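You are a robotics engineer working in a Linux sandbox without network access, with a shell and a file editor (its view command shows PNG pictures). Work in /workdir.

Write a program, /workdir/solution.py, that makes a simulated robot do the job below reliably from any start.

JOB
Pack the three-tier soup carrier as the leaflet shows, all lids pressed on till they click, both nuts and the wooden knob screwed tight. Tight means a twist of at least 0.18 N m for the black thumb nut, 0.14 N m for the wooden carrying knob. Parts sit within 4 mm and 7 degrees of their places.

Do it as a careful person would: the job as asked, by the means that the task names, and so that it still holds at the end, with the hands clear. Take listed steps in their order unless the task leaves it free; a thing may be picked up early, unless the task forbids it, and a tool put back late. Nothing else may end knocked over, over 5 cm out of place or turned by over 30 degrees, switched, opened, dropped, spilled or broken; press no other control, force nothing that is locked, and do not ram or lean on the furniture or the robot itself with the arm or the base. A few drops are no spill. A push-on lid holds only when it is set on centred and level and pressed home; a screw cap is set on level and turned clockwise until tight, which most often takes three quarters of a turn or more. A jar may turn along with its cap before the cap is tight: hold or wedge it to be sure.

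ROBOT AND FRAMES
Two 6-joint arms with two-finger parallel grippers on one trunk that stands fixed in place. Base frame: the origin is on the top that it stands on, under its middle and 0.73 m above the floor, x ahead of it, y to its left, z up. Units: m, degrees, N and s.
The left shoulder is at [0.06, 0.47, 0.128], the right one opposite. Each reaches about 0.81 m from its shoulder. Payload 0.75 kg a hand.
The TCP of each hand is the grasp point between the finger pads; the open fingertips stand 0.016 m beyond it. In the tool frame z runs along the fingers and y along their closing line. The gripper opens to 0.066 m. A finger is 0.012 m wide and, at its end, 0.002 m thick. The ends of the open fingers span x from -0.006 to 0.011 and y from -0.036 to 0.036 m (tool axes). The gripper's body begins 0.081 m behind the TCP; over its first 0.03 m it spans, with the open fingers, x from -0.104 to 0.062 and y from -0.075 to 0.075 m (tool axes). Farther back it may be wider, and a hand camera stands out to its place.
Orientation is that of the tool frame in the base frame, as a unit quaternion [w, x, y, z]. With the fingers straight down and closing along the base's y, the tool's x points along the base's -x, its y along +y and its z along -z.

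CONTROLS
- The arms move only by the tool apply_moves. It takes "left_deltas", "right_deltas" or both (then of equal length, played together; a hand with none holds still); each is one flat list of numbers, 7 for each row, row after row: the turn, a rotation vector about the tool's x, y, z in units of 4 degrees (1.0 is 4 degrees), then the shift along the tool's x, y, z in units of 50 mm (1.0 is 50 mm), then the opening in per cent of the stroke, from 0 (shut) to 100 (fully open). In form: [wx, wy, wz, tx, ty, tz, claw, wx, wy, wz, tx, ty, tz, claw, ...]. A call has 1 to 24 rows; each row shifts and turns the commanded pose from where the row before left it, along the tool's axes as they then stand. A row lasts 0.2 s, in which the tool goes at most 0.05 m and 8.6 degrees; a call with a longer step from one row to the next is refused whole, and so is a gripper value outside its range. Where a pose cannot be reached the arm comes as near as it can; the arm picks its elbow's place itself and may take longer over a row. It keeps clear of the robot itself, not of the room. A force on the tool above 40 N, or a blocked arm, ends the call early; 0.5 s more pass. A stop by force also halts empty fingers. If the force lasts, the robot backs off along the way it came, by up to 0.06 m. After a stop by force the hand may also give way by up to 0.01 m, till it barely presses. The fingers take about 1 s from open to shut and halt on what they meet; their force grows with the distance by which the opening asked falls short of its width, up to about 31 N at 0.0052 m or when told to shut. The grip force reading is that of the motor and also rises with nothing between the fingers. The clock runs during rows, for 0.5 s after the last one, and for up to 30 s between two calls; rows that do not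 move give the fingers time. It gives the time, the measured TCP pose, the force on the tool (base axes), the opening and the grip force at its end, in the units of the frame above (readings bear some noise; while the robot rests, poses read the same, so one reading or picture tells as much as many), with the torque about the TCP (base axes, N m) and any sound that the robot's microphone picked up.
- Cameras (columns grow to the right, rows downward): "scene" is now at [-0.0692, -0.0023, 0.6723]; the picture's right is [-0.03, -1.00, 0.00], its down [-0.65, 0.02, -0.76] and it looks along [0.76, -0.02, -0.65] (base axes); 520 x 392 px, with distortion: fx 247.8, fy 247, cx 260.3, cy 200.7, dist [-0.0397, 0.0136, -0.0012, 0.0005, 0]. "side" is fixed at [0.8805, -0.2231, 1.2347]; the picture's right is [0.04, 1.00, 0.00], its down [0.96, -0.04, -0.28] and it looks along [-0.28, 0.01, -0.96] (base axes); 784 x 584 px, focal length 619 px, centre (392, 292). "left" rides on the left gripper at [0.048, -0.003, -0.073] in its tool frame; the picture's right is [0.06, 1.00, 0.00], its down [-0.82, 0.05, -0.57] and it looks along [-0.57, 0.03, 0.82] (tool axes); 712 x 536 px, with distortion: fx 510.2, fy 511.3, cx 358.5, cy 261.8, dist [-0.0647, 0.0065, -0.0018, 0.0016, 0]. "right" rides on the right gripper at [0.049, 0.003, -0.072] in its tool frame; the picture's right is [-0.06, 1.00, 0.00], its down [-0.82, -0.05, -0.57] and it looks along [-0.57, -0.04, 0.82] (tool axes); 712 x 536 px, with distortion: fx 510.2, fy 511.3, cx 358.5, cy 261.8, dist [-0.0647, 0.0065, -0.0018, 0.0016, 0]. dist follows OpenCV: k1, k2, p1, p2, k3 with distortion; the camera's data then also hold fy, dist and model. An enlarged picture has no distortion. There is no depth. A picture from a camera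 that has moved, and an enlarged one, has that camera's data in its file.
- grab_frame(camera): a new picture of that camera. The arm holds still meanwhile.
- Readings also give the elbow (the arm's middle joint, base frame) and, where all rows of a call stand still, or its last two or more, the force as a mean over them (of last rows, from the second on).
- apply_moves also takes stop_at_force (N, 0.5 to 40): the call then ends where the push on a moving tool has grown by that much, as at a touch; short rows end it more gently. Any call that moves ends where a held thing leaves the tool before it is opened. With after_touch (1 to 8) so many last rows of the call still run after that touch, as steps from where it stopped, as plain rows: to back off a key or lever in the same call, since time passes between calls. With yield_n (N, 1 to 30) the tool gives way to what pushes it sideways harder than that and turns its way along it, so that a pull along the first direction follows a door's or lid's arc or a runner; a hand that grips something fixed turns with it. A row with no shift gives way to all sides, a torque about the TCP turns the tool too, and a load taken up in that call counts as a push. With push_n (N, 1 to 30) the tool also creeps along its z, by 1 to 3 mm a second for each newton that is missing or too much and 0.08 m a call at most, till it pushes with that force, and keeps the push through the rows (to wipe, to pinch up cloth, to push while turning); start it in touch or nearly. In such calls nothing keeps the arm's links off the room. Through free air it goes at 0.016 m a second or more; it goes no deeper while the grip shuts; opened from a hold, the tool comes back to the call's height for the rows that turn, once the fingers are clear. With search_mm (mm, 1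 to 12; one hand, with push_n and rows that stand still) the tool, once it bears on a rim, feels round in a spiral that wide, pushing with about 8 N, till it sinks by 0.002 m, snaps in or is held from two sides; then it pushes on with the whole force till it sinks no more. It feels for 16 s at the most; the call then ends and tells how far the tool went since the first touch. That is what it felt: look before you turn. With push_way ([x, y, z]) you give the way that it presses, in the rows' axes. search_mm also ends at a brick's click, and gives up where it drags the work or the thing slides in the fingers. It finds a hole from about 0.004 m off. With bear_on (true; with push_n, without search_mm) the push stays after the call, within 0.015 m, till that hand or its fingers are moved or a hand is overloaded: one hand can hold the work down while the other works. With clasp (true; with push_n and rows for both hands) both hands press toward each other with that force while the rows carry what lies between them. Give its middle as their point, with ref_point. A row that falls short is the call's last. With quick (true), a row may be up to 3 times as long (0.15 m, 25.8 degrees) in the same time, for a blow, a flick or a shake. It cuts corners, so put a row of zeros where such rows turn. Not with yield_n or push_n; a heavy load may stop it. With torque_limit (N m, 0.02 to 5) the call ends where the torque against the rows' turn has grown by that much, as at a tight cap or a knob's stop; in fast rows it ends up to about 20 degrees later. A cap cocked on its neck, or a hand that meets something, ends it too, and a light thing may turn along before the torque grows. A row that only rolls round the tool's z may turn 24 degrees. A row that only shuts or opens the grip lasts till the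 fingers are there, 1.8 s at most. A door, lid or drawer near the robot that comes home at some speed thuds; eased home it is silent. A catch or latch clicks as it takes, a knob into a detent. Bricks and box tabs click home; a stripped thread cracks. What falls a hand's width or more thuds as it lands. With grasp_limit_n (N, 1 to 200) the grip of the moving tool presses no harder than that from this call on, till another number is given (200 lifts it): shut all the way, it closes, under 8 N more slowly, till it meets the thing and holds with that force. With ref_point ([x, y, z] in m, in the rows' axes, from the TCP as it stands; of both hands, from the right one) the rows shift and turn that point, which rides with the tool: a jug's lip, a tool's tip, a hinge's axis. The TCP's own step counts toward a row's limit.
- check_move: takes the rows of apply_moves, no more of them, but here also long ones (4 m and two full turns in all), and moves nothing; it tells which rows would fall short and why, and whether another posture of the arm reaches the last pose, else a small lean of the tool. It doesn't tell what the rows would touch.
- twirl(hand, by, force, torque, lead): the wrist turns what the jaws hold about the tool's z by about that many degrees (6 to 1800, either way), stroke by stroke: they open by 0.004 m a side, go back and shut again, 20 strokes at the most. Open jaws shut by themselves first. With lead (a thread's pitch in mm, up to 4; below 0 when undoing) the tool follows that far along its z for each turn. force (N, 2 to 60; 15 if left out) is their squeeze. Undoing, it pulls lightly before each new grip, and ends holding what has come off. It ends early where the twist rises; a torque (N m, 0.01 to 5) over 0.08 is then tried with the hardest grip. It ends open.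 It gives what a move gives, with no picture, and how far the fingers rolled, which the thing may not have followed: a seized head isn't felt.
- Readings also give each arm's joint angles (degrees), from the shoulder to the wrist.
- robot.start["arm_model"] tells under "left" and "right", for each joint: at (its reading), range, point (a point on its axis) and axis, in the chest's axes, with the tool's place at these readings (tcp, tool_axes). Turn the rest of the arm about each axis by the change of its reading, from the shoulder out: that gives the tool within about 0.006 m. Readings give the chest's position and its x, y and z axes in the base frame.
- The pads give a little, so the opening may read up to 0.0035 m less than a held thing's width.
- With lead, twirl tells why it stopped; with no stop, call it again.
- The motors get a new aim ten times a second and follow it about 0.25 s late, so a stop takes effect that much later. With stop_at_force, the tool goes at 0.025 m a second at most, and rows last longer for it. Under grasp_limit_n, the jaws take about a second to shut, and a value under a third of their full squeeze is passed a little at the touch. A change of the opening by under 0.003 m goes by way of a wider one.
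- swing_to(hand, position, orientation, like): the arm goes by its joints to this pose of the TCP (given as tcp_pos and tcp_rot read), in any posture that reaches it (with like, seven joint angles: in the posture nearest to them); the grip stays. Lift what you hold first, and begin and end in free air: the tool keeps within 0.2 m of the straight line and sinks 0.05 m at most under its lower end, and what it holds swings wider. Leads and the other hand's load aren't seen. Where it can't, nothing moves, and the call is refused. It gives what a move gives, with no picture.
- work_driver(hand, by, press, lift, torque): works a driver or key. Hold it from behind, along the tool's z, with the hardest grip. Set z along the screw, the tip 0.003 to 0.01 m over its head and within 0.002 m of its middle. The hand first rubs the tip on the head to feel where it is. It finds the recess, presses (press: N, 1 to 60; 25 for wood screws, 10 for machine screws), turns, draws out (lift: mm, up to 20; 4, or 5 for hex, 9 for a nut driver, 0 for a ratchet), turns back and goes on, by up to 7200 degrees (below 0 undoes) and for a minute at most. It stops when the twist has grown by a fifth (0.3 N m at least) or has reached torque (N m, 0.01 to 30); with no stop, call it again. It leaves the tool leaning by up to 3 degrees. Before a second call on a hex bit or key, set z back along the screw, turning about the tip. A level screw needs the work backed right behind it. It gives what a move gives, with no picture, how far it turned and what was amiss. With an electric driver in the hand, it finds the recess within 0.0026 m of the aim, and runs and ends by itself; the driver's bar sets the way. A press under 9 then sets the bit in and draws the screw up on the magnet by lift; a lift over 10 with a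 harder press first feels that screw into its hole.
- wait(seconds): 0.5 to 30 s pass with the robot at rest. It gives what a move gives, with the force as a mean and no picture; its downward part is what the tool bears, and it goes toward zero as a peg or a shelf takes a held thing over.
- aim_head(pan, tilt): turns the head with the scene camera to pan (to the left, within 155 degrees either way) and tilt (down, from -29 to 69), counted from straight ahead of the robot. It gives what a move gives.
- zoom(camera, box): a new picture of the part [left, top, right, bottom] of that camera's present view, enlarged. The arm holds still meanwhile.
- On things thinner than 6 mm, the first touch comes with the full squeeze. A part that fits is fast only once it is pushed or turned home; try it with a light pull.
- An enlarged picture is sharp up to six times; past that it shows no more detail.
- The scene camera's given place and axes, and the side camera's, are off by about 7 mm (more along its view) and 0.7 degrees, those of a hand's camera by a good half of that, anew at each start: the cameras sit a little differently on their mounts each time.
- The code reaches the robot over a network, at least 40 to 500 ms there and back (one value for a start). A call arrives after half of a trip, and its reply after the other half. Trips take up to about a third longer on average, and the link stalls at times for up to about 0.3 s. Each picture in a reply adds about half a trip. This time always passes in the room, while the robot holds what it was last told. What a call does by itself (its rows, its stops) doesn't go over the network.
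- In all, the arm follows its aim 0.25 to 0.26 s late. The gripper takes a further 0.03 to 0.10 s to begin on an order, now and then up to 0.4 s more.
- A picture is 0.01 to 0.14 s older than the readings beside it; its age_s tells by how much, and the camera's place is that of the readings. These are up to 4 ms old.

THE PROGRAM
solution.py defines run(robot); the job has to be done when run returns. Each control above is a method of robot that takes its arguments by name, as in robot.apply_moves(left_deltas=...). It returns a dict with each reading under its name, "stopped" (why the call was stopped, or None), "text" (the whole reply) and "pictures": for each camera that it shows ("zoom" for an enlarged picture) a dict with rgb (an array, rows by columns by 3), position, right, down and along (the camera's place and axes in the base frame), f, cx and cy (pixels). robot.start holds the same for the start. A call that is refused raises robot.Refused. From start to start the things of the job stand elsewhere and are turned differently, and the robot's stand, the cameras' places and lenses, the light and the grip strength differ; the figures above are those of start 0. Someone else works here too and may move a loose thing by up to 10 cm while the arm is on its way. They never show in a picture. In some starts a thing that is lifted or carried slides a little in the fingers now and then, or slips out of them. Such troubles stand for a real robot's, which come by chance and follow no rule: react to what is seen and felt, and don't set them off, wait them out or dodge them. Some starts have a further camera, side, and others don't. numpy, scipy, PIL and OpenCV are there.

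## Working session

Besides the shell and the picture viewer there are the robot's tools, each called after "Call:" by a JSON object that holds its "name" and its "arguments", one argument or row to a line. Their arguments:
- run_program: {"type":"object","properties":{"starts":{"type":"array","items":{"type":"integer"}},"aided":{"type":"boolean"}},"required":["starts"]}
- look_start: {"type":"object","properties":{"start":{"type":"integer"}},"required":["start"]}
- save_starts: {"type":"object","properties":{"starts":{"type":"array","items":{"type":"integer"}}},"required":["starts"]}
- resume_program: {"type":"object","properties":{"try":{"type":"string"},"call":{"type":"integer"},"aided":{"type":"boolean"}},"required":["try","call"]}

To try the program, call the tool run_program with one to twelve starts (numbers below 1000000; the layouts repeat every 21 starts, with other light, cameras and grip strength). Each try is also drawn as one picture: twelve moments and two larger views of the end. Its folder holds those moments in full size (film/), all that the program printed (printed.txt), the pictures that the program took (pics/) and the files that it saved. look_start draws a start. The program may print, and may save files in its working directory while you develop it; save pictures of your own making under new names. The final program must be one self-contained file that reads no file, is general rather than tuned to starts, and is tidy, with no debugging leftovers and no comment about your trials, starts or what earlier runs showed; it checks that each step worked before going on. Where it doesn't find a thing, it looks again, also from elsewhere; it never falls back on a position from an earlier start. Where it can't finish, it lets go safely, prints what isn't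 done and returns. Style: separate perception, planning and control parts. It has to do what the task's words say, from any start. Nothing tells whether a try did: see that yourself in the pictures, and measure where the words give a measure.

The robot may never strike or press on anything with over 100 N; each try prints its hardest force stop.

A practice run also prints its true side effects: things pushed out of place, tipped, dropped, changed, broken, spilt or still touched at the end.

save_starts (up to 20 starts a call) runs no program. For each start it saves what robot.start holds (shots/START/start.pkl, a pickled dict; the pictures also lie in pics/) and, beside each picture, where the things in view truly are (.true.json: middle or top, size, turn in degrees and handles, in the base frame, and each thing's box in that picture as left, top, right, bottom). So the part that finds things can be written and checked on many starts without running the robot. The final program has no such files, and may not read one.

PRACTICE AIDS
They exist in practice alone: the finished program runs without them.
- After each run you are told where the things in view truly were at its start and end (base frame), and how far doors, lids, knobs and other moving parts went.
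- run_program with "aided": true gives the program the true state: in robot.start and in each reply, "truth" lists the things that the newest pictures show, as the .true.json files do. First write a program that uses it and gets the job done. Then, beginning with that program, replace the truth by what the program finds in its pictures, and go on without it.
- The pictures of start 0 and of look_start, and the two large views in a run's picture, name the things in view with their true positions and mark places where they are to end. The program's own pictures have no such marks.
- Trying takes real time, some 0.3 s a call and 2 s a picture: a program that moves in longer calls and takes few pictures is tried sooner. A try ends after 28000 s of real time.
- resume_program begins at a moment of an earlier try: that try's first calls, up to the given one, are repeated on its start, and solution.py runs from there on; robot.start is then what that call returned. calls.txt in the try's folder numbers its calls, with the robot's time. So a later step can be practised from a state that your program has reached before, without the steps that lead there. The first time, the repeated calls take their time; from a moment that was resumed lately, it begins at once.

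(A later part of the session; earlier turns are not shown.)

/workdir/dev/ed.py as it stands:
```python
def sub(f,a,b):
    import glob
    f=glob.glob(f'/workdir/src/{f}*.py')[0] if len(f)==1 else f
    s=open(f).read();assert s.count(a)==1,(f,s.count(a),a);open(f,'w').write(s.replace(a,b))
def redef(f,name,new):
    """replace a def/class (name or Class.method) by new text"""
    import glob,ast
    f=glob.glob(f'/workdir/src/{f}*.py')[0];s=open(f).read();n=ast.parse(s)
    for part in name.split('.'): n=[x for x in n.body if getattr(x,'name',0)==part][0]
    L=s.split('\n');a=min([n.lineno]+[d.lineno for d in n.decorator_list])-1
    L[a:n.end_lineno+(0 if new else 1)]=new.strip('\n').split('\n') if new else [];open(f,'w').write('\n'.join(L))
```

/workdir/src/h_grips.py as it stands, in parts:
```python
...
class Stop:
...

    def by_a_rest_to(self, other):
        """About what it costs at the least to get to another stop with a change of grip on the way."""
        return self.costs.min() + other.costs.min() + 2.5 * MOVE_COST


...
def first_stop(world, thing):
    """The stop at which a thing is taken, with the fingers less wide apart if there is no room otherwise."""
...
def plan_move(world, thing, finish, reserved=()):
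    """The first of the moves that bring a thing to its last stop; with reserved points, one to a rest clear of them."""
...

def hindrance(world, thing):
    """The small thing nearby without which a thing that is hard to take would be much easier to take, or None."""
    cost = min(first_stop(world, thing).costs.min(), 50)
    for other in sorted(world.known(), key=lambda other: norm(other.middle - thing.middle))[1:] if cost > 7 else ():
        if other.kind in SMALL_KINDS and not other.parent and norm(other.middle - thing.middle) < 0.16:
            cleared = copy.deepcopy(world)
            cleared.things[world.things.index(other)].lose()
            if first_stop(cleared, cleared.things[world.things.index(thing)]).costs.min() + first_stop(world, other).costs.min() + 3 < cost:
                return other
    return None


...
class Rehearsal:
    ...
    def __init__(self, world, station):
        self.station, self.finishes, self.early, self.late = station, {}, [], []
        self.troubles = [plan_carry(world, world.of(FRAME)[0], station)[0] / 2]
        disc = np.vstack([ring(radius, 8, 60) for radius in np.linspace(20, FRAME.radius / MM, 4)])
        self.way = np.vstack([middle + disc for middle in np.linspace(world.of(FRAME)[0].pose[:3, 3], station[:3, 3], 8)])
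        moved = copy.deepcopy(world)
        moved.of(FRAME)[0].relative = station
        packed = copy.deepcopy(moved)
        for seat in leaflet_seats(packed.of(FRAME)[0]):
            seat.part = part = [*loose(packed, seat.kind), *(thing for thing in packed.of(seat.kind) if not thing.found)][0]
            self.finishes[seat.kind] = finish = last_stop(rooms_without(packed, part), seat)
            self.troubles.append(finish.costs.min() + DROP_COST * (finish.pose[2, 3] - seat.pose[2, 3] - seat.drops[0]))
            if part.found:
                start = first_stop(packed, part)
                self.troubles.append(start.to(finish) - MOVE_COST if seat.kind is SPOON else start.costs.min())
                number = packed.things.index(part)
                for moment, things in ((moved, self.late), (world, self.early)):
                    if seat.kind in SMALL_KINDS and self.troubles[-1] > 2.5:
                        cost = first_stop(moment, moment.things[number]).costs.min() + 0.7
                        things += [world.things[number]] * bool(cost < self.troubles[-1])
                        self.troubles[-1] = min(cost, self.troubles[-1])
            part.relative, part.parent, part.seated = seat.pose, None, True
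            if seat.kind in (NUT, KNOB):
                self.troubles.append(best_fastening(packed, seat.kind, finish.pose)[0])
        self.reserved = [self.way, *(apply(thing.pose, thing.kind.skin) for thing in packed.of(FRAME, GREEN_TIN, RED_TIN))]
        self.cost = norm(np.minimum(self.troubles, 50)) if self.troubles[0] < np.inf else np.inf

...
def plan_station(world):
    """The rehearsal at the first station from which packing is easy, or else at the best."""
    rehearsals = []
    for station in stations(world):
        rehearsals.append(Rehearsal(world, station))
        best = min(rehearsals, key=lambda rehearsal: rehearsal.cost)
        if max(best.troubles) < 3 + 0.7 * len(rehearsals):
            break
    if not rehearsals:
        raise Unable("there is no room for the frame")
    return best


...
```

```bash
cd /workdir; cat src/g_paths.py src/i_control.py
```

```text
from f_world import *

# =============================================================================
# Planning: clearance and paths
# =============================================================================

FAR = 0.02
TRAVEL_MARGIN = 0.018
WALL_BEYOND_BOARDS, NEAREST_WALL = 0.66, 0.62
CHANCE = np.random.default_rng(0)
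FINGER_CORNERS = np.vstack([solid.corners for solid in FINGERS[1].solids])
PALM_CORNERS = np.vstack([solid.corners for solid in PALM.solids])
HAND_SKINS = {shape: shape.surface(8 * MM, 15 * MM) for shape in (*FINGERS.values(), PALM)}
LINK_SKIN = unit(grid([-1] * 3, [1] * 3, 0.5)) * LINK_RADIUS
ARM_BASE_SKIN = Lathe([(0, -128), (105, -128), (105, -108), (70, -108), (70, -40), (50, 25), (0, 25)]).surface(0.015, 0.015)


class Unable(Exception):
    """A step cannot be done as it was meant to be."""


class Room:
    """What one arm has to keep clear of: the things as they stand now, and any further points."""

    def __init__(self, world, arm, but=None, with_other_arm=True, further=()):
        self.arm = arm
        points = [apply(thing.pose, thing.kind.skin) for thing in world.known()
                  if thing is not but and thing.kind is not BOARD and not thing.rides_on(arm)]
        points += [*further, *(other.chain.shoulder + ARM_BASE_SKIN for other in world.arms.values())]
        for other in (other for other in world.arms.values() if with_other_arm and other is not arm):
            points += [apply(pose, HAND_SKINS[shape]) for shape, pose in hand_solids(other.pose, other.opening)]
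            points += [bone + LINK_SKIN for bone in other.chain.bones(other.q)]
        self.points = np.vstack(points)
        self.columns = np.array(self.points.T, np.float32, order="C")
        self.tree = cKDTree(self.points, balanced_tree=False)
        self.boards = [inverse(board.pose) for board in world.of(BOARD) if board.found]
        self.wall = NEAREST_WALL
        if len(self.boards) == BOARD.count:
            self.wall = max(self.wall, np.mean([board.pose[1, 3] for board in world.of(BOARD)]) + WALL_BEYOND_BOARDS)

    def above_ground(self, points):
        """The distance of each point from the table, the boards and the wall on the left."""
        gaps = np.minimum(points[:, 2], self.wall - points[:, 1])
        for board in self.boards if gaps.min() < FAR + BOARD_TOP else ():
            gaps = np.minimum(gaps, BOARD.shape.solids[0].distance(apply(board, points)))
        return gaps

    def around_hand(self, tool, opening):
        """The clearances of the fingers from things, of the fingers from the ground, and of the palm."""
        back = inverse(tool).astype(np.float32)
        x, y, z = back[:3, :3] @ self.columns + back[:3, 3:]
        near = np.flatnonzero((np.abs(x + 0.025) < 0.107) & (np.abs(y) < 0.095) & (np.abs(z + 0.08) < 0.116))
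        x, y, z = x[near], np.abs(y[near]), z[near]
        corners = FINGER_CORNERS + [0, opening / 2, 0]
        ground = self.above_ground(apply(tool, np.vstack([corners, corners * [1, -1, 1], PALM_CORNERS])))
        return (FINGERS[1].distance(np.array([x, y - opening / 2, z]).T, FAR), ground[:2 * len(corners)].min(),
                min(PALM.distance(np.array([x, y, z]).T, FAR), ground[2 * len(corners):].min()))

    def around_links(self, q):
        bones = self.arm.chain.bones(q)[4:]
        gaps = self.tree.query(bones, distance_upper_bound=FAR + LINK_RADIUS)[0]
        return min(gaps.min(), self.wall - bones[:, 1].max() - 0.015) - LINK_RADIUS

    def clearance(self, q, opening, load):
        """The clearance of the whole arm; load is None, or the kind of a held thing with its pose in the tool frame."""
        tool = self.arm.tool(q)
        least = min(*self.around_hand(tool, opening), self.around_links(q))
        if load:
            points = apply(tool @ load[1], load[0].surface[::2])
            least = min(least, self.tree.query(points, distance_upper_bound=FAR)[0].min(), self.above_ground(points).min())
        return least


def wrist_of(tool):
    return tool[:3, 3] - WRIST_TO_TCP * tool[:3, 2]


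def posture_for(arm, tool):
    if (q := arm.nearest_joints(tool)) is None:
        raise Unable("the place is out of reach")
    return q


def follow(arm, tools):
    """The joint path through a row of tool poses, or None if the arm cannot follow them."""
    path = []
    for tool in tools:
        q = arm.nearest_joints(tool)
        if q is None or path and np.abs(q - path[-1]).max() > 30 * DEG:
            return None
        path.append(q)


def line(arm, end):
    """The joint path that takes the tool straight to a pose, or None."""
    change = difference(end, arm.pose)
    count = int(norm(change[:3]) / 0.01 + norm(change[3:]) / (5 * DEG)) + 2
    path = follow(arm, (changed(arm.pose, change * share) for share in np.linspace(0, 1, count)[1:]))
    return None if path is None else np.vstack([arm.q, path])


def clearing_rise(room, load):
    """How far the hand has to go straight up to be clear of everything."""
    for rise in np.arange(0, 0.2, 0.01):
        q = room.arm.nearest_joints(shifted(room.arm.pose, rise * UP))
        if q is not None and room.clearance(q, room.arm.opening, load) > TRAVEL_MARGIN / 2:
            break
    return rise


def leg(arm, start, end, level):
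    """The joint path between two postures; with level, a held thing is not tipped on the way."""
    first, last = arm.tool(start), arm.tool(end)
    shares = np.linspace(0, 1, int(norm(last[:3, 3] - first[:3, 3]) / 0.02 + np.abs(end - start).max() / (10 * DEG)) + 2)
    path = start + np.outer(shares, end - start)
    if level is None:
        return path
    tools = []
    for q, share in zip(path, shares):
        tool = arm.tool(q)
        up = unit((1 - share) * first[:3, :3] @ level + share * last[:3, :3] @ level)
        axes = shortest_turn(tool[:3, :3] @ level, up) @ tool[:3, :3]
        wrist = np.r_[wrist_of(tool)[:2], (1 - share) * wrist_of(first)[2] + share * wrist_of(last)[2]]
        tools.append(make_pose(wrist + WRIST_TO_TCP * axes[:, 2], axes))
    return follow(arm, tools)


def detours(arm, q, scattered):
    """Postures with the tool raised and drawn in from where q has it, and so many more scattered around there."""
    tool = arm.tool(q)
    inward = unit((arm.chain.shoulder - tool[:3, 3]) * [1, 1, 0])
    tools = [shifted(tool, inward * back + UP * rise) for back in (0, 0.05, 0.14) for rise in (0, 0.03, 0.065, 0.12, 0.2, 0.28)]
    tools += [changed(tool, change) for change in CHANCE.normal(size=(scattered, 6)) * sigmas(50, 50, 0, 35) + [0, 0, 0.04, 0, 0, 0]]
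    postures = (arm.nearest_joints(tool, (5 if arm.load else 25) * DEG) for tool in tools[1:] if tool[2, 3] < 0.42)
    return [posture for posture in postures if posture is not None]


def route(room, start, end, opening, load):
    """A short way between two postures, as a list of joint paths, with the widest margin that there is room for."""
    for share, scattered in ((1, 0), (0.6, 0), (0.6, 25), (0.3, 40)):
        nodes = np.array([start, end, *detours(room.arm, start, scattered), *detours(room.arm, end, scattered)])
        if paths := route_through(room, nodes, opening, load, share * TRAVEL_MARGIN):
            return paths
    raise Unable("there is no clear way")


def route_through(room, nodes, opening, load, margin):
    """The shortest clear way from the first node to the second, or None. Near those two, the margin may be less."""
    arm = room.arm
    places = np.array([arm.tool(q)[:3, 3] for q in nodes])
    lengths = norm(places[:, None] - places) + 0.05 * norm(nodes[:, None] - nodes) + 0.04
    lengths *= 1 + 3 * bool(load) * (places[:, None, 2] + places[:, 2])
    tight = np.array([room.clearance(q, opening, load) for q in nodes[:2]]) - 2 * MM

    def clear(q):
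        away = norm(arm.tool(q)[:3, 3] - places[:2]) + 0.05 * norm(q - nodes[:2])
        return room.clearance(q, opening, load) > min(margin, *(tight + margin * away / 0.15))

    for node in (node for node, q in enumerate(nodes) if not clear(q)):
        lengths[node] = lengths[:, node] = 0
    legs = {}
    while True:
        before = dijkstra(lengths, indices=0, return_predecessors=True)[1]
        if before[1] < 0:
            return None
        steps = [(before[1], 1)]
        while steps[0][0] != 0:
            steps.insert(0, (before[steps[0][0]], steps[0][0]))
        for step in (step for step in steps if step not in legs):
            path = leg(arm, *nodes[list(step)], load[1][:3, 2] if load else None)
            if path is None or not all(clear(q) for q in (*path[2:-1:3], *path[1:-1:3], *path[3:-1:3])):
                lengths[step] = 0
                break
            legs[step] = path
        else:
            return [legs[step] for step in steps]
from h_grips import *

# =============================================================================
# Control: the calls to the robot, and the soft joints
# =============================================================================

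JOINT_SIGNS = {"left": np.array([-1, 1, 1, -1, 1, -1]), "right": np.ones(6)}
GIVE = np.array([0.2, 0.134, 0.102, 0.7, 0.9, 1.5]) * DEG
FRICTION = np.array([0.13, 0.18, 0.1, 0.15, 0.17, 0.19]) * DEG
LOADED_FRICTION = np.array([0, 0.074, 0.066, 0, 0, 0]) * DEG
JOINT_LEVERS = np.array([0.55, 0.55, 0.35, 0.2, 0.2, 0.08])
ROW_SHIFT, ROW_TURN, MOST_ROWS = 0.033, 6 * DEG, 24


def read_joints(reading, side, chain):
    """The joint angles that best agree with the rounded readings of joints, tool and elbow."""
    q = np.delete(reading[f"{side}_joint angles"], 2) * DEG * JOINT_SIGNS[side]
    read = make_pose(reading[f"{side}_tcp_pos"], Rotation.from_quat(np.roll(reading[f"{side}_tcp_rot"], -1)).as_matrix())
    tool, points, axes = chain.links(q)
    elbow = np.c_[np.cross(axes[:2], points[2] - points[0]).T, np.zeros((3, 4))]
    weights = np.repeat([10, 0.7, 10], 3)
    slopes = np.vstack([chain.jacobian(q), elbow]) * weights[:, None]
    misses = np.r_[difference(read, tool), reading[f"{side}_elbow"] - points[2]] * weights
    return q + np.linalg.solve(slopes.T @ slopes + np.eye(6), slopes.T @ misses)


class Hand:
    """One arm with its gripper: what it was last told, what it holds, and the end at which it took that."""

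    def __init__(self, side, arm):
        self.side, self.arm, self.held, self.grip, self.origin = side, arm, None, None, None
        self.aim, self.aim_known, self.opening = arm.q, False, FULL_OPENING

    @property
    def load(self):
        return self.held and (self.held.kind, self.held.relative)

    def lead(self, q, ways=0, push=(0, 0, 0)):
        """The aim that brings the joints, moving these ways, to q, with the tool pushing with that force."""
        torques = self.arm.chain.weight_torques(q, self.arm.load) - push @ self.arm.chain.jacobian(q)[:3]
        return q + ways * (FRICTION + LOADED_FRICTION * np.abs(torques)) - GIVE * torques

    def leads(self, postures):
        """The aims that take the joints through the postures and leave them at ease in the last."""
        steps = np.diff([self.arm.q, *postures], axis=0)
        ways = np.sign(steps) * (np.abs(steps) * JOINT_LEVERS > 0.03 * np.max(np.abs(steps) * JOINT_LEVERS, 1)[:, None])
        aims = [self.lead(q, way) for q, way in zip(postures, ways)]
        return [*aims, aims[-1], self.lead(postures[-1])]

    def rows(self, aims):
        tools = [self.arm.chain.tool(aim) for aim in (self.aim, *aims)]
        steps = [inverse(before) @ after for before, after in zip(tools, tools[1:])]
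        claw = min(100 * self.opening / FULL_OPENING, 100)
        return np.ravel([[*rotation_vector(step[:3, :3]) / (4 * DEG), *step[:3, 3] / 0.05, claw] for step in steps]).round(7).tolist()

    def efforts(self, path):
        """How many rows each step of a joint path takes at full speed."""
        tools = [self.arm.chain.tool(q) for q in path]
        changes = np.array([difference(*pair) for pair in zip(tools[1:], tools)])
        turns = np.maximum(norm(changes[:, 3:]), np.abs(np.diff(path, axis=0)).max(1) / 1.5)
        return np.maximum(norm(changes[:, :3]) / ROW_SHIFT, turns / ROW_TURN) + 1e-6


def paced(paths, speed):
    """Yields pieces of the hands' joint paths, row by row, that each start and end gently and fit in one call."""
    marks = np.r_[0, np.cumsum(np.max([hand.efforts(path) for hand, path in paths.items()], 0))] / speed
    pieces = int(np.ceil(marks[-1] / 18))
    for count in itertools.count(2):
        steps = np.minimum(np.minimum(np.arange(count), np.arange(count)[::-1]) * 0.28 + 0.16, 1)
        if steps.sum() >= marks[-1] / pieces:
            break
    for piece in range(pieces):
        at = (piece + np.cumsum(steps) / steps.sum()) * marks[-1] / pieces
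        yield {hand: list(np.transpose([np.interp(at, marks, joint) for joint in path.T])) for hand, path in paths.items()}


class Driver:
    """Makes the calls to the robot, and keeps the world's arms up to date with its readings."""

    def __init__(self, robot):
        self.robot, self.reading, self.clicks = robot, robot.start, 0
        arms, cameras = {}, {"scene": Camera("scene", None)}
        for side in SIDES:
            chain = Chain(np.add(self.reading["chest position"], self.reading["arm_model"][side]["point"][1]))
            arms[side] = ArmModel(chain, read_joints(self.reading, side, chain))
            mount = inverse(arms[side].pose) @ read_camera_pose(robot.grab_frame(camera=side)["pictures"][side])
            cameras[side] = Camera(side, mount, arms[side])
        self.world = World(arms, cameras)
        self.hands = {arm: Hand(side, arm) for side, arm in arms.items()}

    def call(self, name, **arguments):
        try:
            reply = getattr(self.robot, name)(**arguments)
        except self.robot.Refused as refusal:
            raise Unable(f"the robot refused: {refusal}") from None
        self.clicks += any("heard" in line and ("snap" in line or "click" in line) for line in reply["text"].splitlines())
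        if "clock" in reply:
            self.reading = reply
            for side, arm in self.world.arms.items():
                self.world.filter.move(arm, read_joints(reply, side, arm.chain), reply[f"{side}_opening"])
        return reply

    def play(self, aims, **options):
        """Sends each hand's aims as rows; returns why the call was stopped, or None."""
        stopped = self.call("apply_moves", **{f"{hand.side}_deltas": hand.rows(aims[hand]) for hand in aims}, **options)["stopped"]
        for hand in aims:
            hand.aim, hand.aim_known = (hand.arm.q, False) if stopped else (aims[hand][-1], hand.aim_known)
        return stopped

    def play_through(self, aims, **options):
        if stopped := self.play(aims, **options):
            raise Unable(stopped)

    def swing(self, hand, aim):
        """Gives the joints a new aim nearby. They keep to it more closely than to that of rows."""
        tool = hand.arm.chain.tool(aim)
        reply = self.call("swing_to", hand=hand.side, position=tool[:3, 3].tolist(),
                          orientation=np.roll(Rotation.from_matrix(tool[:3, :3]).as_quat(), 1).tolist(),
                          like=list(self.reading[f"{hand.side}_joint angles"]))
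        hand.aim, hand.aim_known = (hand.arm.q, False) if reply["stopped"] else (aim, True)

    def fix_aim(self, hand):
        """Tells the arm to stay where it is, which makes its commanded pose known."""
        self.swing(hand, hand.lead(hand.arm.q))

    def follow(self, legs, speed=1.0):
        """Moves through legs, each of which holds a joint path for the same hands."""
        batches = []
        for piece in (piece for paths in legs for piece in paced(paths, speed)):
            if batches and all(len(batches[-1][hand]) + len(piece[hand]) + 2 <= MOST_ROWS for hand in piece):
                batches[-1] = {hand: batches[-1][hand] + piece[hand] for hand in piece}
            else:
                batches.append(piece)
        for batch in batches:
            self.play_through({hand: hand.leads(postures) for hand, postures in batch.items()})

    def slide(self, hand, tool, speed=0.5):
        """Takes the tool straight to a pose."""
        path = line(hand.arm, tool)
        if path is None:
            raise Unable("the way is out of reach")
        self.follow([{hand: path}], speed)

    def lift(self, hand, height):
        """Takes the tool straight up to a height, or as near to it as the arm reaches."""
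        if not hand.aim_known:
            self.fix_aim(hand)
        for rise in np.arange(height - hand.arm.pose[2, 3], 2 * MM, -4 * MM):
            if (path := line(hand.arm, shifted(hand.arm.pose, rise * UP))) is not None:
                return self.follow([{hand: path}], 0.4)

    def travel(self, hand, tool):
        """Takes the tool to a pose, clear of everything."""
        if not hand.aim_known:
            self.fix_aim(hand)
        q = posture_for(hand.arm, tool)
        if np.abs(q - hand.arm.q).max() < DEG:
            return
        paths = route(Room(self.world, hand.arm), hand.arm.q, q, max(hand.opening, hand.arm.opening), hand.load)
        self.follow([{hand: path} for path in paths], 0.6 if hand.held and hand.held.kind.mass > 0.1 else 1.0)

    def settle(self, hand, tool, points, across, upward=1.4 * MM, attempts=14):
        """Nudges the joints until some points, given in the tool frame, are about where that pose has them."""
        arm, goal = hand.arm, posture_for(hand.arm, tool)
        extra = np.zeros((3, 6))
        for attempt in range(attempts):
            misses = (apply(arm.pose, points) - apply(tool, points)) / [across, across, upward]
            if max(norm(misses[:, :2]).max(), np.abs(misses[:, 2]).max()) < 1 + 0.06 * attempt:
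                break
            ways = (np.sign(goal - arm.q) * (np.abs(goal - arm.q) * JOINT_LEVERS > 0.3 * MM)).astype(int)
            self.swing(hand, hand.lead(goal, 0.95 * ways) + extra[ways, range(6)])
            extra[ways, range(6)] += np.clip(0.25 * (goal - arm.q), -0.1 * DEG, 0.1 * DEG) * np.abs(ways)

    def sink(self, hand, depth):
        """Lowers or raises the tool by the shoulder alone, which leaves the other joints stuck where they are."""
        self.swing(hand, hand.lead(hand.arm.lowered(hand.arm.q, depth), np.sign(depth) * SHOULDER))

    def rise(self, hand, height):
        """Takes the tool a little way straight up, keeping closely to its line."""
        if (q := hand.arm.nearest_joints(shifted(hand.arm.pose, height * UP))) is not None:
            self.swing(hand, hand.leads([q])[0])

    def relax(self, hands):
        self.play_through({hand: [hand.lead(hand.arm.q)] * 2 for hand in hands})

    def push(self, hand, force):
        """Presses straight down with that force."""
        self.swing(hand, hand.lead(hand.arm.q, SHOULDER, -UP * force))

    def roll(self, hand, angle, pace, **options):
        """Turns the wrist about the tool's z, by pace a row at the most; returns why it was stopped, or None."""
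        count = int(abs(angle) / pace) + 1
        return self.play({hand: [hand.aim + WRIST_ROLL * angle * (row + 1) / count for row in range(count)]}, **options)

    def set_fingers(self, hands, opening, squeeze=200):
        for hand in hands:
            hand.opening = opening
        self.play_through({hand: [hand.aim] * 2 for hand in hands}, grasp_limit_n=squeeze)
```

```bash
cd /workdir; cat dev/reh.py dev/why.py dev/fake.py dev/ed.py
```

```text
from rv import *
import fake
for s in sys.argv[1:]:
    W=fake.world(s);print(s,'frame',W.of(FRAME)[0].pose[:2,3]/MM,'%.0f'%(yaw_of(W.of(FRAME)[0].pose)/DEG))
    for t in W.things: t.grips_tried=[]
    for st in stations(W):
        t0=time.time();R=Rehearsal(W,st);print('  ',(st[:2,3]/MM).round(),'%4.0f'%(yaw_of(st)/DEG),'%.1f'%R.cost,{i:round(float(x),1) for i,x in enumerate(R.troubles) if x>3},[t.name for t in R.early],[t.name for t in R.late],'%.0fs'%(time.time()-t0),flush=True)
        if max(R.troubles)<3.5: break
from rv import *
import fake
def why(W,t,pose=None,spread=SPREAD_TO_LEAVE,n=6):
    pose=t.pose if pose is None else pose;out=[]
    for room in rooms_without(W,t):
        for g in GRIPS[t.kind]:
            for p in likenesses(t.kind,pose):
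                tool=p@g.tool;q=room.arm.joints(tool)
                if q is None: continue
                c=np.r_[room.around_hand(tool,g.width+spread),room.around_links(q)]/MM
                out.append((-c.min(),gdesc(g),c,tool[:3,2],awkwardness(q),come_down(room,tool,g.width+spread,.03,99).cost))
    for o in sorted(out,key=rank)[:n]: print(*o[1:])
if __name__=='__main__':
  for s in (11,8):
    W=fake.world(s);t=max(W.of(PHIAL),key=lambda t:tilt_of(t.pose));print(s,t.pose[:3,3]/MM,t.pose[:3,2].round(2).tolist());why(W,t)
"""blind dry run: python dev/fake.py S  (log in /tmp/fakeS/log.txt)"""
import sys;sys.path.insert(0,'/workdir/dev')
from harness import *
import harness
class Fake:
    class Refused(Exception): pass
    def __init__(s,W):
        s.C={h:a.chain for h,a in W.arms.items()};s.q={h:a.q.copy() for h,a in W.arms.items()};s.cmd={h:s.C[h].tool(s.q[h]) for h in SIDES};s.o={h:FULL_OPENING for h in SIDES};s.t=0;s.W=W;s.width=0;s.start=s.read()
    def read(s):
        r=dict(clock=s.t,stopped=None,text='clock')
        for h in SIDES:
            T,Pp,_=s.C[h].links(s.q[h]);r.update({h+'_tcp_pos':T[:3,3],h+'_tcp_rot':np.roll(Rotation.from_matrix(T[:3,:3]).as_quat(),1),h+'_elbow':Pp[2],h+'_opening':s.o[h],h+'_joint angles':np.insert(s.q[h]*JOINT_SIGNS[h]/DEG,2,0),h+'_ft_force':np.zeros(3),h+'_ft_torque':np.zeros(3)})
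        return r
    def swing_to(s,hand,position,orientation,like): s.cmd[hand]=make_pose(position,Rotation.from_quat(np.roll(orientation,-1)).as_matrix());return s.apply_moves(noise=.05,**{hand+'_deltas':[0]*6+[s.o[hand]/FULL_OPENING*100]})
    def wait(s,seconds): s.t+=seconds;return s.read()
    def apply_moves(s,**a):
        for h in SIDES:
            R=np.reshape(a.get(h+'_deltas',[]),(-1,7));assert len(R)<=24
            if len(R): s.t+=len(R)*.2+.8
            for r in R:
                assert norm(r[3:6])<=1 and (norm(r[:3])*4<=8.6*(1+2*a.get('quick',0)) or abs(r[2])<=6 and norm(r[[0,1,3,4,5]])<1e-6),r
                s.cmd[h]=s.cmd[h]@make_pose(r[3:6]*.05,rotation(r[:3]*4*DEG));c=s.C[h].joints(s.cmd[h]);t=s.C[h].weight_torques(c,s.W.arms[h].load);c=c+GIVE*t+rng.normal(size=6)*a.get('noise',.12)*DEG;b=FRICTION+LOADED_FRICTION*abs(t)
                s.q[h]=np.clip(s.q[h],c-b,c+b);s.o[h]=r[6]/100*FULL_OPENING or s.width
            if len(R)>8 and s.W.arms[h].load and s.W.arms[h].load[0]<.5 and rng.random()<.004:
                s.width=0;log('FAKE slip');return dict(s.read(),stopped='the held thing left the tool')
        return s.read()

def noise(*a): return rng.normal(size=6)*sigmas(*a)
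def look(s,t,hand,all_eyes=False):
    if getattr(t,'blind',0)>0 or getattr(t,'moved',0): t.blind=getattr(t,'blind',0)-1;return False
    if rng.random()<.006: t.blind=1;log('FAKE blind');return False
    if not t.parent and not t.grips_tried and t.kind is not SPOON and rng.random()<.01: t.moved=1;log('FAKE moved');return False
    for a in W.arms.values(): a.correct(np.r_[np.zeros(12),noise(.15,.1,0,0)-.05*(a.errors-a.e0)[12:18],np.zeros(6)])
    if getattr(t,'was',0) is not t.parent:
        t.correct(noise(1.2,1.2,2,2) if isinstance(t.parent,ArmModel) else noise(1.5 if t.kind is ROLL else .5 if t.parent or t.kind is SPOON else 1.3,.25,.3,0 if t.parent else 1));t.was=t.parent
    s.strays.discard(t);return True
def find_again(s,t):
    s.strays.discard(t);room=Room(W,W.arms['left'],None,False);tr=cKDTree(room.points[:,:2])
    for i in range(3000):
        p=t.last_spot[:2]+rng.normal(size=2)*(.03+i*3e-5);g=W.off_board(p)
        if tr.query(p)[0]>t.kind.radius+.008 and (g<-.5*t.kind.radius or g>t.kind.radius) and min(norm(p-a.chain.shoulder[:2]) for a in W.arms.values())<.68: break
    t.relative=make_pose([*p,BOARD_TOP*(g<0)],rot_z(t.yaw0));t.moved=0;log('FOUND',t.name,p/MM)
def dinit(s,robot): s.robot,s.reading,s.world,s.clicks=robot,F.start,W,0;s.hands={a:Hand(h,a) for h,a in W.arms.items()}
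def linit(s,d): s.driver,s.world,s.busy,s.strays=d,W,set(),set()
os_=Worker.stroke
def stroke(s,h,t,g,*a):
    F.width=g.width-MM;r=os_(s,h,t,g,*a);t.turned=getattr(t,'turned',0)+r[0];t.relative[2,3]-=r[0]/THREAD_TURN*.0055*(t.turned<THREAD_TURN);return r[0],t.turned>THREAD_TURN
def world(st): return U(open(sorted(f for f in glob.glob('/workdir/runs/*_start*/world.pkl') if int(f.split('start')[1].split('/')[0])%21==int(st)%21)[-1],'rb')).load()
if __name__=='__main__':
  Driver.__init__=dinit;Looker.__init__=linit;Looker.survey=lambda s:0;Looker.look=look;Looker.find_again=find_again;Job.mark=lambda *a:0;Driver.push=lambda s,*a:setattr(s,'clicks',s.clicks+1);Worker.stroke=stroke
  wrapm(Worker,'take',lambda s,m:setattr(F,'width',m.grip.width-MM));wrapm(Worker,'carry',lambda *a:setattr(F,'width',.009))
  for st in sys.argv[1:]:
    rng=np.random.default_rng(int(st));W=world(st);os.makedirs(f'/tmp/fake{st}',exist_ok=True);os.chdir(f'/tmp/fake{st}');S.log=None;S.n=0
    F=Fake(W);S.robot=Spy(F)
    for t in W.things: t.grips_tried=[];t.yaw0=yaw_of(t.pose) if t.found else 0
    for a in W.arms.values(): a.e0=a.errors.copy()
    t=time.time();J=Job(S.robot)
    try: J.run()
    except Unable as e: print(st,'GAVE UP',e,len(J.seats));P(open('job.pkl','wb')).dump(J)
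    except Exception: print(traceback.format_exc()[-500:]);break
    L=open('log.txt').read();print(st,'calls',S.n,'cpu',round(time.time()-t),'moves',L.count('MOVE'),'strokes',L.count('stroke '),re.findall(r'FAKE (.)',L),dict(collections.Counter(l.split('UNABLE ')[1].split(' [')[0][-36:] for l in L.split('\n') if 'UNABLE' in l and not re.search('left the tool|as it should|where it was',l))),flush=True)
def sub(f,a,b):
    import glob
    f=glob.glob(f'/workdir/src/{f}*.py')[0] if len(f)==1 else f
    s=open(f).read();assert s.count(a)==1,(f,s.count(a),a);open(f,'w').write(s.replace(a,b))
def redef(f,name,new):
    """replace a def/class (name or Class.method) by new text"""
    import glob,ast
    f=glob.glob(f'/workdir/src/{f}*.py')[0];s=open(f).read();n=ast.parse(s)
    for part in name.split('.'): n=[x for x in n.body if getattr(x,'name',0)==part][0]
    L=s.split('\n');a=min([n.lineno]+[d.lineno for d in n.decorator_list])-1
    L[a:n.end_lineno+(0 if new else 1)]=new.strip('\n').split('\n') if new else [];open(f,'w').write('\n'.join(L))
```

```bash
cd /workdir; cat > /tmp/e.py <<'EOF'
from ed import *
sub('h','''    def by_a_rest_to(self, other):''','''    def by_one_arm_to(self, other):
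        """The least that the ends here and at another stop cost for the same arm."""
        return sum(stop.costs.reshape(len(SIDES), -1).min(1) for stop in (self, other)).min()

    def by_a_rest_to(self, other):''')
sub('h','''def hindrance(world, thing):''','''def taking_trouble(world, thing, finish):
    """How hard it is to take a thing, and to pass it to the other arm if only that one can bring it to its last stop."""
    start = first_stop(world, thing)
    if thing.kind is SPOON:
        return start.to(finish) - MOVE_COST
    if start.by_one_arm_to(finish) <= start.by_a_rest_to(finish):
        return start.costs.min()
    try:
        return max(start.costs.min(), plan_move(world, thing, finish).cost - start.by_a_rest_to(finish) - MOVE_COST)
    except Unable:
        return np.inf


def hindrance(world, thing):''')
sub('h','''                start = first_stop(packed, part)
                self.troubles.append(start.to(finish) - MOVE_COST if seat.kind is SPOON else start.costs.min())
''','''                self.troubles.append(taking_trouble(packed, part, finish))
''')
sub('h','''cost = first_stop(moment, moment.things[number]).costs.min() + 0.7''','''cost = taking_trouble(moment, moment.things[number], finish) + 0.7''')
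EOF
./py /tmp/e.py; (./py dev/reh.py 10 > /tmp/r10.txt 2>&1 &  ./py dev/reh.py 11 > /tmp/r11.txt 2>&1; wait); cut -c1-220 /tmp/r10.txt /tmp/r11.txt
```

```text
10 frame [517.4 -50.9] -5
   [412.0 -85.0]  -35 11.7 {20: 8.2, 38: 5.6} ['roll'] ['roll', 'phial'] 12s
   [412.0 -85.0]   -5 71.6 {9: 3.7, 20: 8.2, 30: inf, 38: inf} [] ['phial'] 10s
   [412.0 -85.0]  -60 11.0 {9: 3.1, 20: 8.2} ['roll'] ['roll', 'phial', 'phial'] 14s
   [412.0 -85.0]   25 71.3 {20: 5.3, 30: inf, 33: 3.0, 38: inf} [] ['pot lid', 'phial'] 9s
   [412.0 -85.0]   50 71.4 {15: 3.2, 19: 3.6, 20: 5.3, 30: inf, 33: 3.2, 38: inf} [] ['pot lid', 'phial'] 10s
   [403.0 -19.0]   25 71.5 {7: 3.2, 15: 3.2, 20: 4.6, 30: inf, 33: 3.7, 38: inf} [] ['roll'] 11s
   [403.0 -19.0]   -5 51.1 {9: 3.7, 20: 4.6, 33: 3.7, 38: inf} [] ['roll'] 9s
   [403.0 -19.0]   50 71.4 {7: 4.0, 20: 4.6, 30: inf, 38: inf} [] ['roll', 'pot'] 12s
   [403.0 -19.0]  -35 10.3 {9: 4.1, 20: 4.6} [] ['roll'] 9s
   [403.0 -19.0]  -60 9.4 {20: 4.6} [] ['roll'] 8s
11 frame [502.7  40.0] 89
   [415.0  73.0]   59 72.2 {2: inf, 3: 3.7, 12: inf, 38: 11.5, 40: 3.2} ['roll', 'roll', 'roll', 'pot', 'pot', 'pot lid', 'pot lid', 'nut'] ['roll', 'roll', 'pot', 'pot', 'nut'] 51s
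   [415.0  73.0]   89 11.0 {3: 5.5, 5: 3.7, 36: 3.3, 40: 3.2} ['roll', 'roll', 'roll', 'pot', 'pot lid', 'pot lid', 'nut'] ['roll', 'roll', 'pot', 'pot lid', 'pot lid', 'nut'] 47s
   [415.0  73.0]   34 52.1 {3: 3.5, 30: inf, 38: 11.5, 40: 3.2} ['roll', 'roll', 'roll', 'pot', 'pot', 'pot lid', 'pot lid'] ['roll', 'roll', 'pot', 'pot', 'pot lid', 'nut'] 48s
   [415.0 -16.0]  144 11.3 {3: 4.7, 7: 4.3, 36: 3.1, 40: 3.2, 41: 3.2} ['roll'] ['roll'] 11s
   [415.0  73.0]  119 11.5 {3: 4.5, 5: 3.9, 13: 4.4, 17: 3.2, 36: 3.7, 40: 3.2} ['roll', 'pot lid', 'pot lid', 'nut'] ['roll', 'roll', 'pot', 'pot lid', 'pot lid', 'nut'] 35s
   [415.0 -16.0]  119 12.5 {3: 4.6, 7: 5.6, 15: 3.3, 19: 3.3, 22: 3.9, 40: 3.2, 41: 3.2} ['roll', 'phial'] ['roll', 'phial'] 28s
   [415.0 -16.0]   89 12.6 {7: 5.7, 9: 3.8, 15: 3.6, 22: 3.9, 38: 3.8, 40: 3.2, 41: 3.2} ['phial'] ['roll', 'phial'] 29s
   [415.0  73.0]  144 10.8 {3: 3.1, 5: 3.8, 17: 3.2, 36: 3.6, 40: 3.2} ['pot lid', 'pot lid', 'nut'] ['pot lid', 'pot lid', 'nut'] 32s
   [415.0 -16.0]   59 51.6 {7: 6.2, 9: 4.4, 15: 4.4, 19: 3.7, 38: inf, 40: 3.2, 41: 3.3} [] ['roll'] 12s
   [415.0 -16.0]   34 71.6 {7: 4.6, 9: 3.6, 15: 4.0, 30: inf, 33: 3.7, 38: inf, 40: 3.2, 41: 3.2} [] ['roll'] 11s
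```

```bash
cd /workdir; cat > /tmp/e.py <<'EOF'
from ed import *
redef('h','taking_trouble','''
def passing_trouble(world, thing, start, finish):
    """How hard it is to pass a thing to the other arm, where only that one can bring it to its last stop."""
    if thing.kind is SPOON:
        return start.to(finish) - MOVE_COST
    if start.by_one_arm_to(finish) <= start.by_a_rest_to(finish):
        return 0.0
    try:
        return max(plan_move(world, thing, finish).cost - start.by_a_rest_to(finish) - MOVE_COST, 0)
    except Unable:
        return np.inf
''')
sub('h','''                self.troubles.append(taking_trouble(packed, part, finish))
''','''                start = first_stop(packed, part)
                self.troubles += [passing_trouble(packed, part, start, finish), start.costs.min()]
''')
sub('h','''cost = taking_trouble(moment, moment.things[number], finish) + 0.7''','''cost = first_stop(moment, moment.things[number]).costs.min() + 0.7''')
sub('h','3 + 0.7 * len(rehearsals)','3.4 + 0.35 * len(rehearsals)')
EOF
./py /tmp/e.py; (timeout 560 ./fk 10 11; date) > /tmp/o.txt 2>&1 &
cat src/f_world.py
```

```text
from e_belief import *

# =============================================================================
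# Perception: finding and following the things
# =============================================================================

TABLE_LOW, TABLE_HIGH = np.array([0.12, -0.6]), np.array([0.78, 0.6])
SEARCH_CELL = 0.11
ROUGHNESS = {BOARD: 1.5, LEAFLET: 3.0, SPOON: 0.4, HELD_SPOON: 1.5, HOLDER: 0.5, ROLL: 0.3, KNOB: 0.25}
SECOND_THOUGHTS = sigmas(2.5, 2.5, 2, 2)
# A hand's camera sees what that hand holds always from the same side, and so with the same error in depth.
HELD_DEPTH_NOISE = 4 * MM
TABLE_SPOTS = grid(TABLE_LOW, TABLE_HIGH, SEARCH_CELL)


def fit_noise(view, kind, pose):
    """The covariance of the errors that every fit has, however many edges it uses."""
    middle = apply(pose, kind.shape.middle)
    way = middle - view.eye
    blur = ROUGHNESS.get(kind, 0.12) * MM + 0.2 * norm(way) / view.f
    lean = blur / kind.shape.radius
    noise = np.diag(np.repeat([blur, lean], 3) ** 2)
    noise[:3, :3] += np.outer(way, way) * (1.5 * lean) ** 2
    to_origin = lever(pose[:3, 3] - middle)
    return to_origin @ noise @ to_origin.T


class World:
    """All things, arms and cameras, with one filter over their errors."""

    def __init__(self, arms, cameras):
        self.arms, self.cameras = arms, cameras
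        self.things = [Thing(kind) for kind in (BOARD, LEAFLET, RESTS, HELD_SPOON, *PART_KINDS) for _ in range(kind.count)]
        self.filter = Filter([*arms.values(), *cameras.values(), *self.things])

    def of(self, *kinds):
        return [thing for thing in self.things if thing.kind in kinds]

    def known(self):
        return [thing for thing in self.things if thing.found]

    def solids(self, but=None):
        return [(thing.kind.shape, thing.pose) for thing in self.known() if thing is not but and thing.kind is not BOARD]

    def off_board(self, spots):
        """How far spots lie outside the nearer board; below 0 is inside."""
        overs = [np.abs((spots - board.pose[:2, 3]) @ board.pose[:2, :2]) - BOARD_HALF for board in self.of(BOARD) if board.found]
        gaps = [norm(np.maximum(over, 0)) + np.minimum(over.max(-1), 0) for over in overs]
        return np.min([np.ones(spots.shape[:-1]), *gaps], 0)

    def rests(self, kind, spot, axes):
        """The poses in which a thing with these axes may have come to rest near a spot."""
        gap = self.off_board(spot[:2])
        out = np.r_[self.off_board(spot[:2] + 1e-6 * np.eye(2)) - gap, 0] / 1e-6
        foot = max(kind.foot, 0.012)
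        if kind in (BOARD, LEAFLET):
            ways = [(0, np.zeros(3))]
        else:
            ways = [(height, np.zeros(3)) for height, fits in ((BOARD_TOP, gap < 0.008), (0, gap > foot - 0.012)) if fits]
            if -0.008 < gap < foot + 0.012:
                ways += [(BOARD_TOP / span, np.cross(UP, out) * np.arcsin(BOARD_TOP / (span * foot)))
                         for span in (1.1, 1.4, 1.9)]
        if kind is YOKE:
            ways += [(BOARD_TOP + 0.008, axes[:, 1] * lean * DEG) for lean in (0, 5, -5)]
        return [make_pose([*spot[:2], height - (kind.surface @ axes[2]).min()], rotation(lean) @ axes)
                for height, lean in ways]

    def stands_flat(self, kind, pose):
        level = BOARD_TOP * (pose[2, 3] > BOARD_TOP / 2)
        return kind is not SPOON and abs(pose[2, 3] - level) < 2.5 * MM and tilt_of(pose) < 2.5 * MM / kind.radius

    def place(self, thing, pose, view):
        """Starts afresh with a thing that a view shows at a pose."""
        if self.stands_flat(thing.kind, pose):
            level = BOARD_TOP * (pose[2, 3] > BOARD_TOP / 2)
            pose = make_pose(view.at_height(view.project(pose[:3, 3]), level), rot_z(yaw_of(pose)))
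            spread = sigmas(60, 0.2, 0.15, 5)
        else:
            spread = sigmas(60, 3, 0.15 / thing.kind.shape.radius, 8)
        thing.relative, thing.parent = pose, None
        self.filter.forget(thing, spread)
        across = np.linalg.svd([thing.middle - view.eye])[2][1:] @ lever(thing.middle - thing.pose[:3, 3])[:3]
        self.filter.measure(across @ self.filter.between(thing, view.camera), np.zeros(2), np.full(2, 2 * MM))

    def note_seated(self, thing, relative):
        """A part in its seat is level with what it rests on, and at a known height over that."""
        thing.seated = True
        if thing.kind not in (ROLL, SPOON):
            change = np.r_[relative[2, 3] - thing.relative[2, 3], np.cross(thing.relative[:3, 2], UP)[:2]]
            self.filter.measure(np.eye(self.filter.size)[thing.slots][2:5], change, sigmas(0, 0.5, 0.2, 0)[2:5])

    def enter(self, view):
        """Takes over the postures of a view, and gives it the camera's pose and the robot's shapes."""
        for side, (q, opening) in view.postures.items():
            self.filter.move(self.arms[side], q, opening)
        view.pose = view.camera.pose
        view.robot = [(shape, pose) for arm in self.arms.values() for shape, pose in arm.solids()
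                      if arm is not view.camera.parent or shape in FINGERS.values()]

    def shown_share(self, view, thing, detail=None):
        """The share of a thing, or of a detail of it, that lies in a view and is not hidden by others."""
        others = in_the_way(view, self.solids(but=thing), thing.middle, thing.kind.shape.radius)
        return view.visible(apply(thing.pose, (detail or thing.kind).surface[::5]), others).mean()

    def guise(self, view, thing):
        """What a view shows of a thing: the thing as it now looks, a detail, or None."""
        share = self.shown_share(view, thing)
        details = (detail for detail in DETAILS.get(thing.kind, ()) if share < 0.2 and self.shown_share(view, thing, detail) > 0.5
                   and 0.03 < view.depth(apply(thing.pose, detail.shape.middle)) < 0.2)
        return next(details, thing.guise or thing.kind if share > 0.06 else None)

    @contextlib.contextmanager
    def looking_back(self):
        """Puts the arms back to their present postures after work on earlier views."""
        present = [(arm, arm.q, arm.opening) for arm in self.arms.values()]
        yield
        for posture in present:
            self.filter.move(*posture)

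    def learn(self, view, thing, sought):
        """Fits a thing to a view and takes in the result. A sought thing that is not where expected is sought farther off."""
        self.enter(view)
        kind, others = self.guise(view, thing) or thing.kind, self.solids(but=thing)
        slopes, grain = self.filter.between(thing, view.camera), FINEST_GRAIN * (1.7 if thing.kind is ROLL else 1)
        prior = slopes @ self.filter.covariance @ slopes.T + fit_noise(view, kind, thing.pose)
        fit = Fit([view], kind, thing.pose, prior, others, grain)
        if sought and fit.seen > 0.45 and not fit.good:
            wider = prior + slopes[:, thing.slots] * SECOND_THOUGHTS ** 2 @ slopes[:, thing.slots].T
            second = Fit([view], kind, thing.pose, wider, others, grain)
            if second.good and second.seen > 0.4 and (second.quality > fit.quality + 0.15 or fit.surprise > 5):
                self.filter.loosen(thing, SECOND_THOUGHTS)
                fit, prior = second, wider
        if fit.passable if sought or kind in DETAILS.get(thing.kind, ()) else fit.good:
            if thing.parent and thing.parent is view.camera.parent:
                depth = np.r_[unit(thing.middle - view.eye) * HELD_DEPTH_NOISE, 0, 0, 0]
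                fit.weaken(prior, np.outer(depth, depth))
            self.filter.update(slopes, prior, fit.change, fit.information)
        return fit

    def observe(self, view, things, sought=None):
        """Learns from how the things look in a view, from the plainest to the sought one; returns the fit of each."""
        def plainness(thing):
            share = view.visible(apply(thing.pose, thing.kind.surface[::5]), []).mean()
            return (thing is not sought) * share ** 2 * thing.kind.shape.radius ** 0.3 / ROUGHNESS.get(thing.kind, 0.12)

        self.enter(view)
        fits = {thing: self.learn(view, thing, thing is sought) for thing in sorted(things, key=plainness, reverse=True)}
        self.enter(view)
        return fits

    def find_bearings(self, view):
        """Learns roughly where a hand's camera points."""
        self.enter(view)
        _, pose = align(view, [(thing.kind.shape, thing.pose) for thing in self.known()])
        board = self.of(BOARD)[0]
        spot = view.at_height(view.centre, 0)
        moved = difference(view.pose @ inverse(pose) @ make_pose(spot), make_pose(spot))
        seen = np.kron(np.eye(2), view.pose[:3, :3].T)[[0, 1, 5]]
        slopes = seen @ lever(spot - board.pose[:3, 3]) @ self.filter.between(board, view.camera)
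        self.filter.measure(slopes, seen @ moved, np.array([5 * MM, 5 * MM, 1.2 * DEG]))

    def glimpses(self, view, kind, spots, stances):
        """Yields a score, a middle and axes wherever the view hints at a thing near one of the spots."""
        for spot, axes in itertools.product(spots[np.argsort(spots @ view.pose[:2, 2])], stances):
            pose = make_pose([*spot, BOARD_TOP / 2 - (kind.surface @ axes[2]).min()], axes)
            middle = apply(pose, kind.shape.middle)
            if view.shows(middle, -SEARCH_CELL / 2 * view.f / norm(middle - view.eye)):
                patch = view.whole(view.depth(middle) / view.f / max(kind.shape.radius / 30, 1.2 * MM))
                reach = int(0.6 * SEARCH_CELL * patch.f / patch.depth(middle))
                scores = patch.sweep_colours(kind, pose, None, reach)
                if scores.max() > 0.4:
                    scores = scores * patch.sweep_edges(*patch.outline(kind.shape, pose, None, 4)[1:3], reach)
                    tops = (scores == cv2.dilate(scores, np.ones((15, 15)))) & (scores > max(0.6 * scores.max(), 0.05))
                    for row, column in np.argwhere(tops)[:6]:
                        pixel = patch.project(middle) + [column - reach, row - reach]
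                        yield scores[row, column], patch.at_height(pixel, middle[2]), axes

    def examine(self, views, kind, middle, stances):
        """Fits a thing that the first view shows at about middle; returns its match, from 0 to 1, and its pose."""
        things, first = self.solids(), views[0]
        points = apply(make_pose(middle - kind.shape.middle), kind.surface[::4])
        worth = {view: view.visible(points, in_the_way(view, things, middle, kind.shape.radius)).mean() for view in views[1:]}
        views = [first, *sorted((view for view in worth if worth[view] > 0.4), key=worth.get)[-4:]]
        lean = 0.12 / kind.shape.radius if len(views) > 1 else 0.7
        prior = np.diag(sigmas(3, 2.5 if kind in PART_KINDS and len(views) > 1 else 0.3, lean if kind in PART_KINDS else 0.01, 8) ** 2)
        matches = [(0.0, None)]
        for axes in stances:
            for pose in self.rests(kind, middle, axes):
                there = apply(pose, kind.shape.middle)
                pose = shifted(pose, first.at_height(first.project(middle), there[2]) - there)
                if kind.foot and kind.period:
                    pose = best_turn(first, kind, pose)
                fit = Fit(views, kind, pose, prior, things, 0.7 * MM)
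                if fit.seen > 0.3:
                    likely = 1 if self.stands_flat(kind, pose) else 0.96
                    matches.append((likely * fit.quality * np.sqrt(fit.colour()) * min(fit.seen, 1) ** 0.25, fit.pose))
        return max(matches, key=rank)

    def has_room(self, kind, middle):
        points = middle + np.vstack([[0, 0, 0], ring(kind.shape.high[:2].min() / MM / 2, 0, 8)])
        return all(thing.kind.bulk.distance(apply(inverse(thing.pose), points), 0.01) > 0 for thing in self.known()
                   if thing.kind not in (BOARD, HOLDER, RESTS) or kind is BOARD)

    def search(self, kind, views, spots, stances, jointly):
        """Seeks the missing things of a kind near the spots; returns those that it found.

        Hints are examined in all views jointly, or else in the one that gave them.
        """
        missing = [thing for thing in self.of(kind) if not thing.found]
        for view in views:
            self.enter(view)
        hints = sorted(((*hint, view) for view in views for hint in self.glimpses(view, kind, spots, stances)),
                       key=rank, reverse=True)
        tried, matches, found = [], [], []
        for _, middle, axes, view in hints:
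            repeats = sum(norm(middle - other) < 0.015 for other in tried)
            if len(tried) < 5 + 3 * len(missing) and repeats < 2 and self.has_room(kind, middle):
                tried.append(middle)
                others = [other for other in views if jointly and other is not view]
                matches.append((*self.examine([view, *others], kind, middle, [axes]), view))
        for score, pose, view in sorted(matches, key=rank, reverse=True):
            if score > kind.match and len(found) < len(missing) and self.has_room(kind, apply(pose, kind.shape.middle)):
                found.append(missing[len(found)])
                self.enter(view)
                self.place(found[-1], pose, view)
        for view in views if jointly else ():
            self.observe(view, found)
        return found

    def sketch(self, overview, tiles):
        """Finds what the head's camera shows."""
        self.search(BOARD, [overview], TABLE_SPOTS, [rot_z(turn * DEG) for turn in (-4, 0, 4)], False)
        self.search(LEAFLET, [overview], TABLE_SPOTS, [rot_z(turn * DEG) for turn in range(-18, 19, 3)], False)
        for tile in tiles:
            self.observe(tile, self.known())
        for kind in (HELD_SPOON if kind is SPOON else kind for kind in PART_KINDS):
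            self.search(kind, tiles, TABLE_SPOTS, kind.stances(), False)

    def calibrate(self, views):
        """Learns the arms' errors from how their cameras see the things that plainly stand flat."""
        marks = [thing for thing in self.known() if self.stands_flat(thing.kind, thing.pose)]

        def wealth(view):
            self.enter(view)
            return view.visible(np.array([thing.middle for thing in marks]), []).sum()

        for view in sorted(views, key=lambda view: (view.camera.parent is None, wealth(view)), reverse=True):
            self.enter(view)
            if self.filter.doubt(view.camera, None)[3:].max() > 2 * DEG:
                self.find_bearings(view)
            self.observe(view, marks)
        self.refine(views, marks)

    def review(self, views):
        """Fits each part to all views at once, and gives up those that they do not bear out."""
        for view in views:
            self.enter(view)
        for thing in (thing for thing in self.known() if thing.kind not in (BOARD, LEAFLET)):
            pose, middle, thing.relative = thing.pose, thing.middle, None
            first = max((view for view in views if not view.camera.parent),
                        key=lambda view: view.shows(apply(pose, thing.kind.surface)).mean())
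            others = [view for view in views if view.camera.parent]
            score, fitted = self.examine([first, *others], thing.kind, middle, [rot_z(yaw_of(pose))])
            if score > thing.kind.match:
                self.place(thing, fitted, first)
        self.refine(views, self.known())

    def refine(self, views, things):
        """Goes through the views once more, from the present estimate."""
        self.filter.covariance *= 5
        for thing in things:
            flat = self.stands_flat(thing.kind, thing.pose)
            self.filter.forget(thing, sigmas(2, 0.2, 0.15, 2) if flat else sigmas(2, 2, 0.1 / thing.kind.shape.radius, 2))
        for view in views:
            self.observe(view, things)

    def complete(self, views, spots=TABLE_SPOTS):
        """Seeks all missing things in the views. The yoke's rests lie where it is first seen."""
        with self.looking_back():
            for kind, toppled in itertools.product(PART_KINDS, (False, True)):
                if kind is SPOON and self.of(HELD_SPOON):
                    self.find_spoon(views)
                elif not all(thing.found for thing in self.of(kind)) and not (toppled and kind.radius > 0.03):
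                    self.search(kind, views, spots, kind.stances(toppled), True)
        rests, yoke = self.of(RESTS, YOKE)
        if yoke.found and not rests.found:
            rests.relative = yoke.pose

    def find_spoon(self, views):
        """Seeks the spoon and its holder as one thing, and then follows each on its own."""
        holder, spoon = self.of(HELD_SPOON, SPOON)
        if holder.found or self.search(HELD_SPOON, views, TABLE_SPOTS, HELD_SPOON.stances(), True):
            holder.kind, spoon.parent, spoon.relative = HOLDER, holder, np.eye(4)
            self.filter.forget(spoon, sigmas(1, 0.3, 2, 4))
            self.filter.attach(spoon, None)
            for view in views:
                self.observe(view, [spoon])
```

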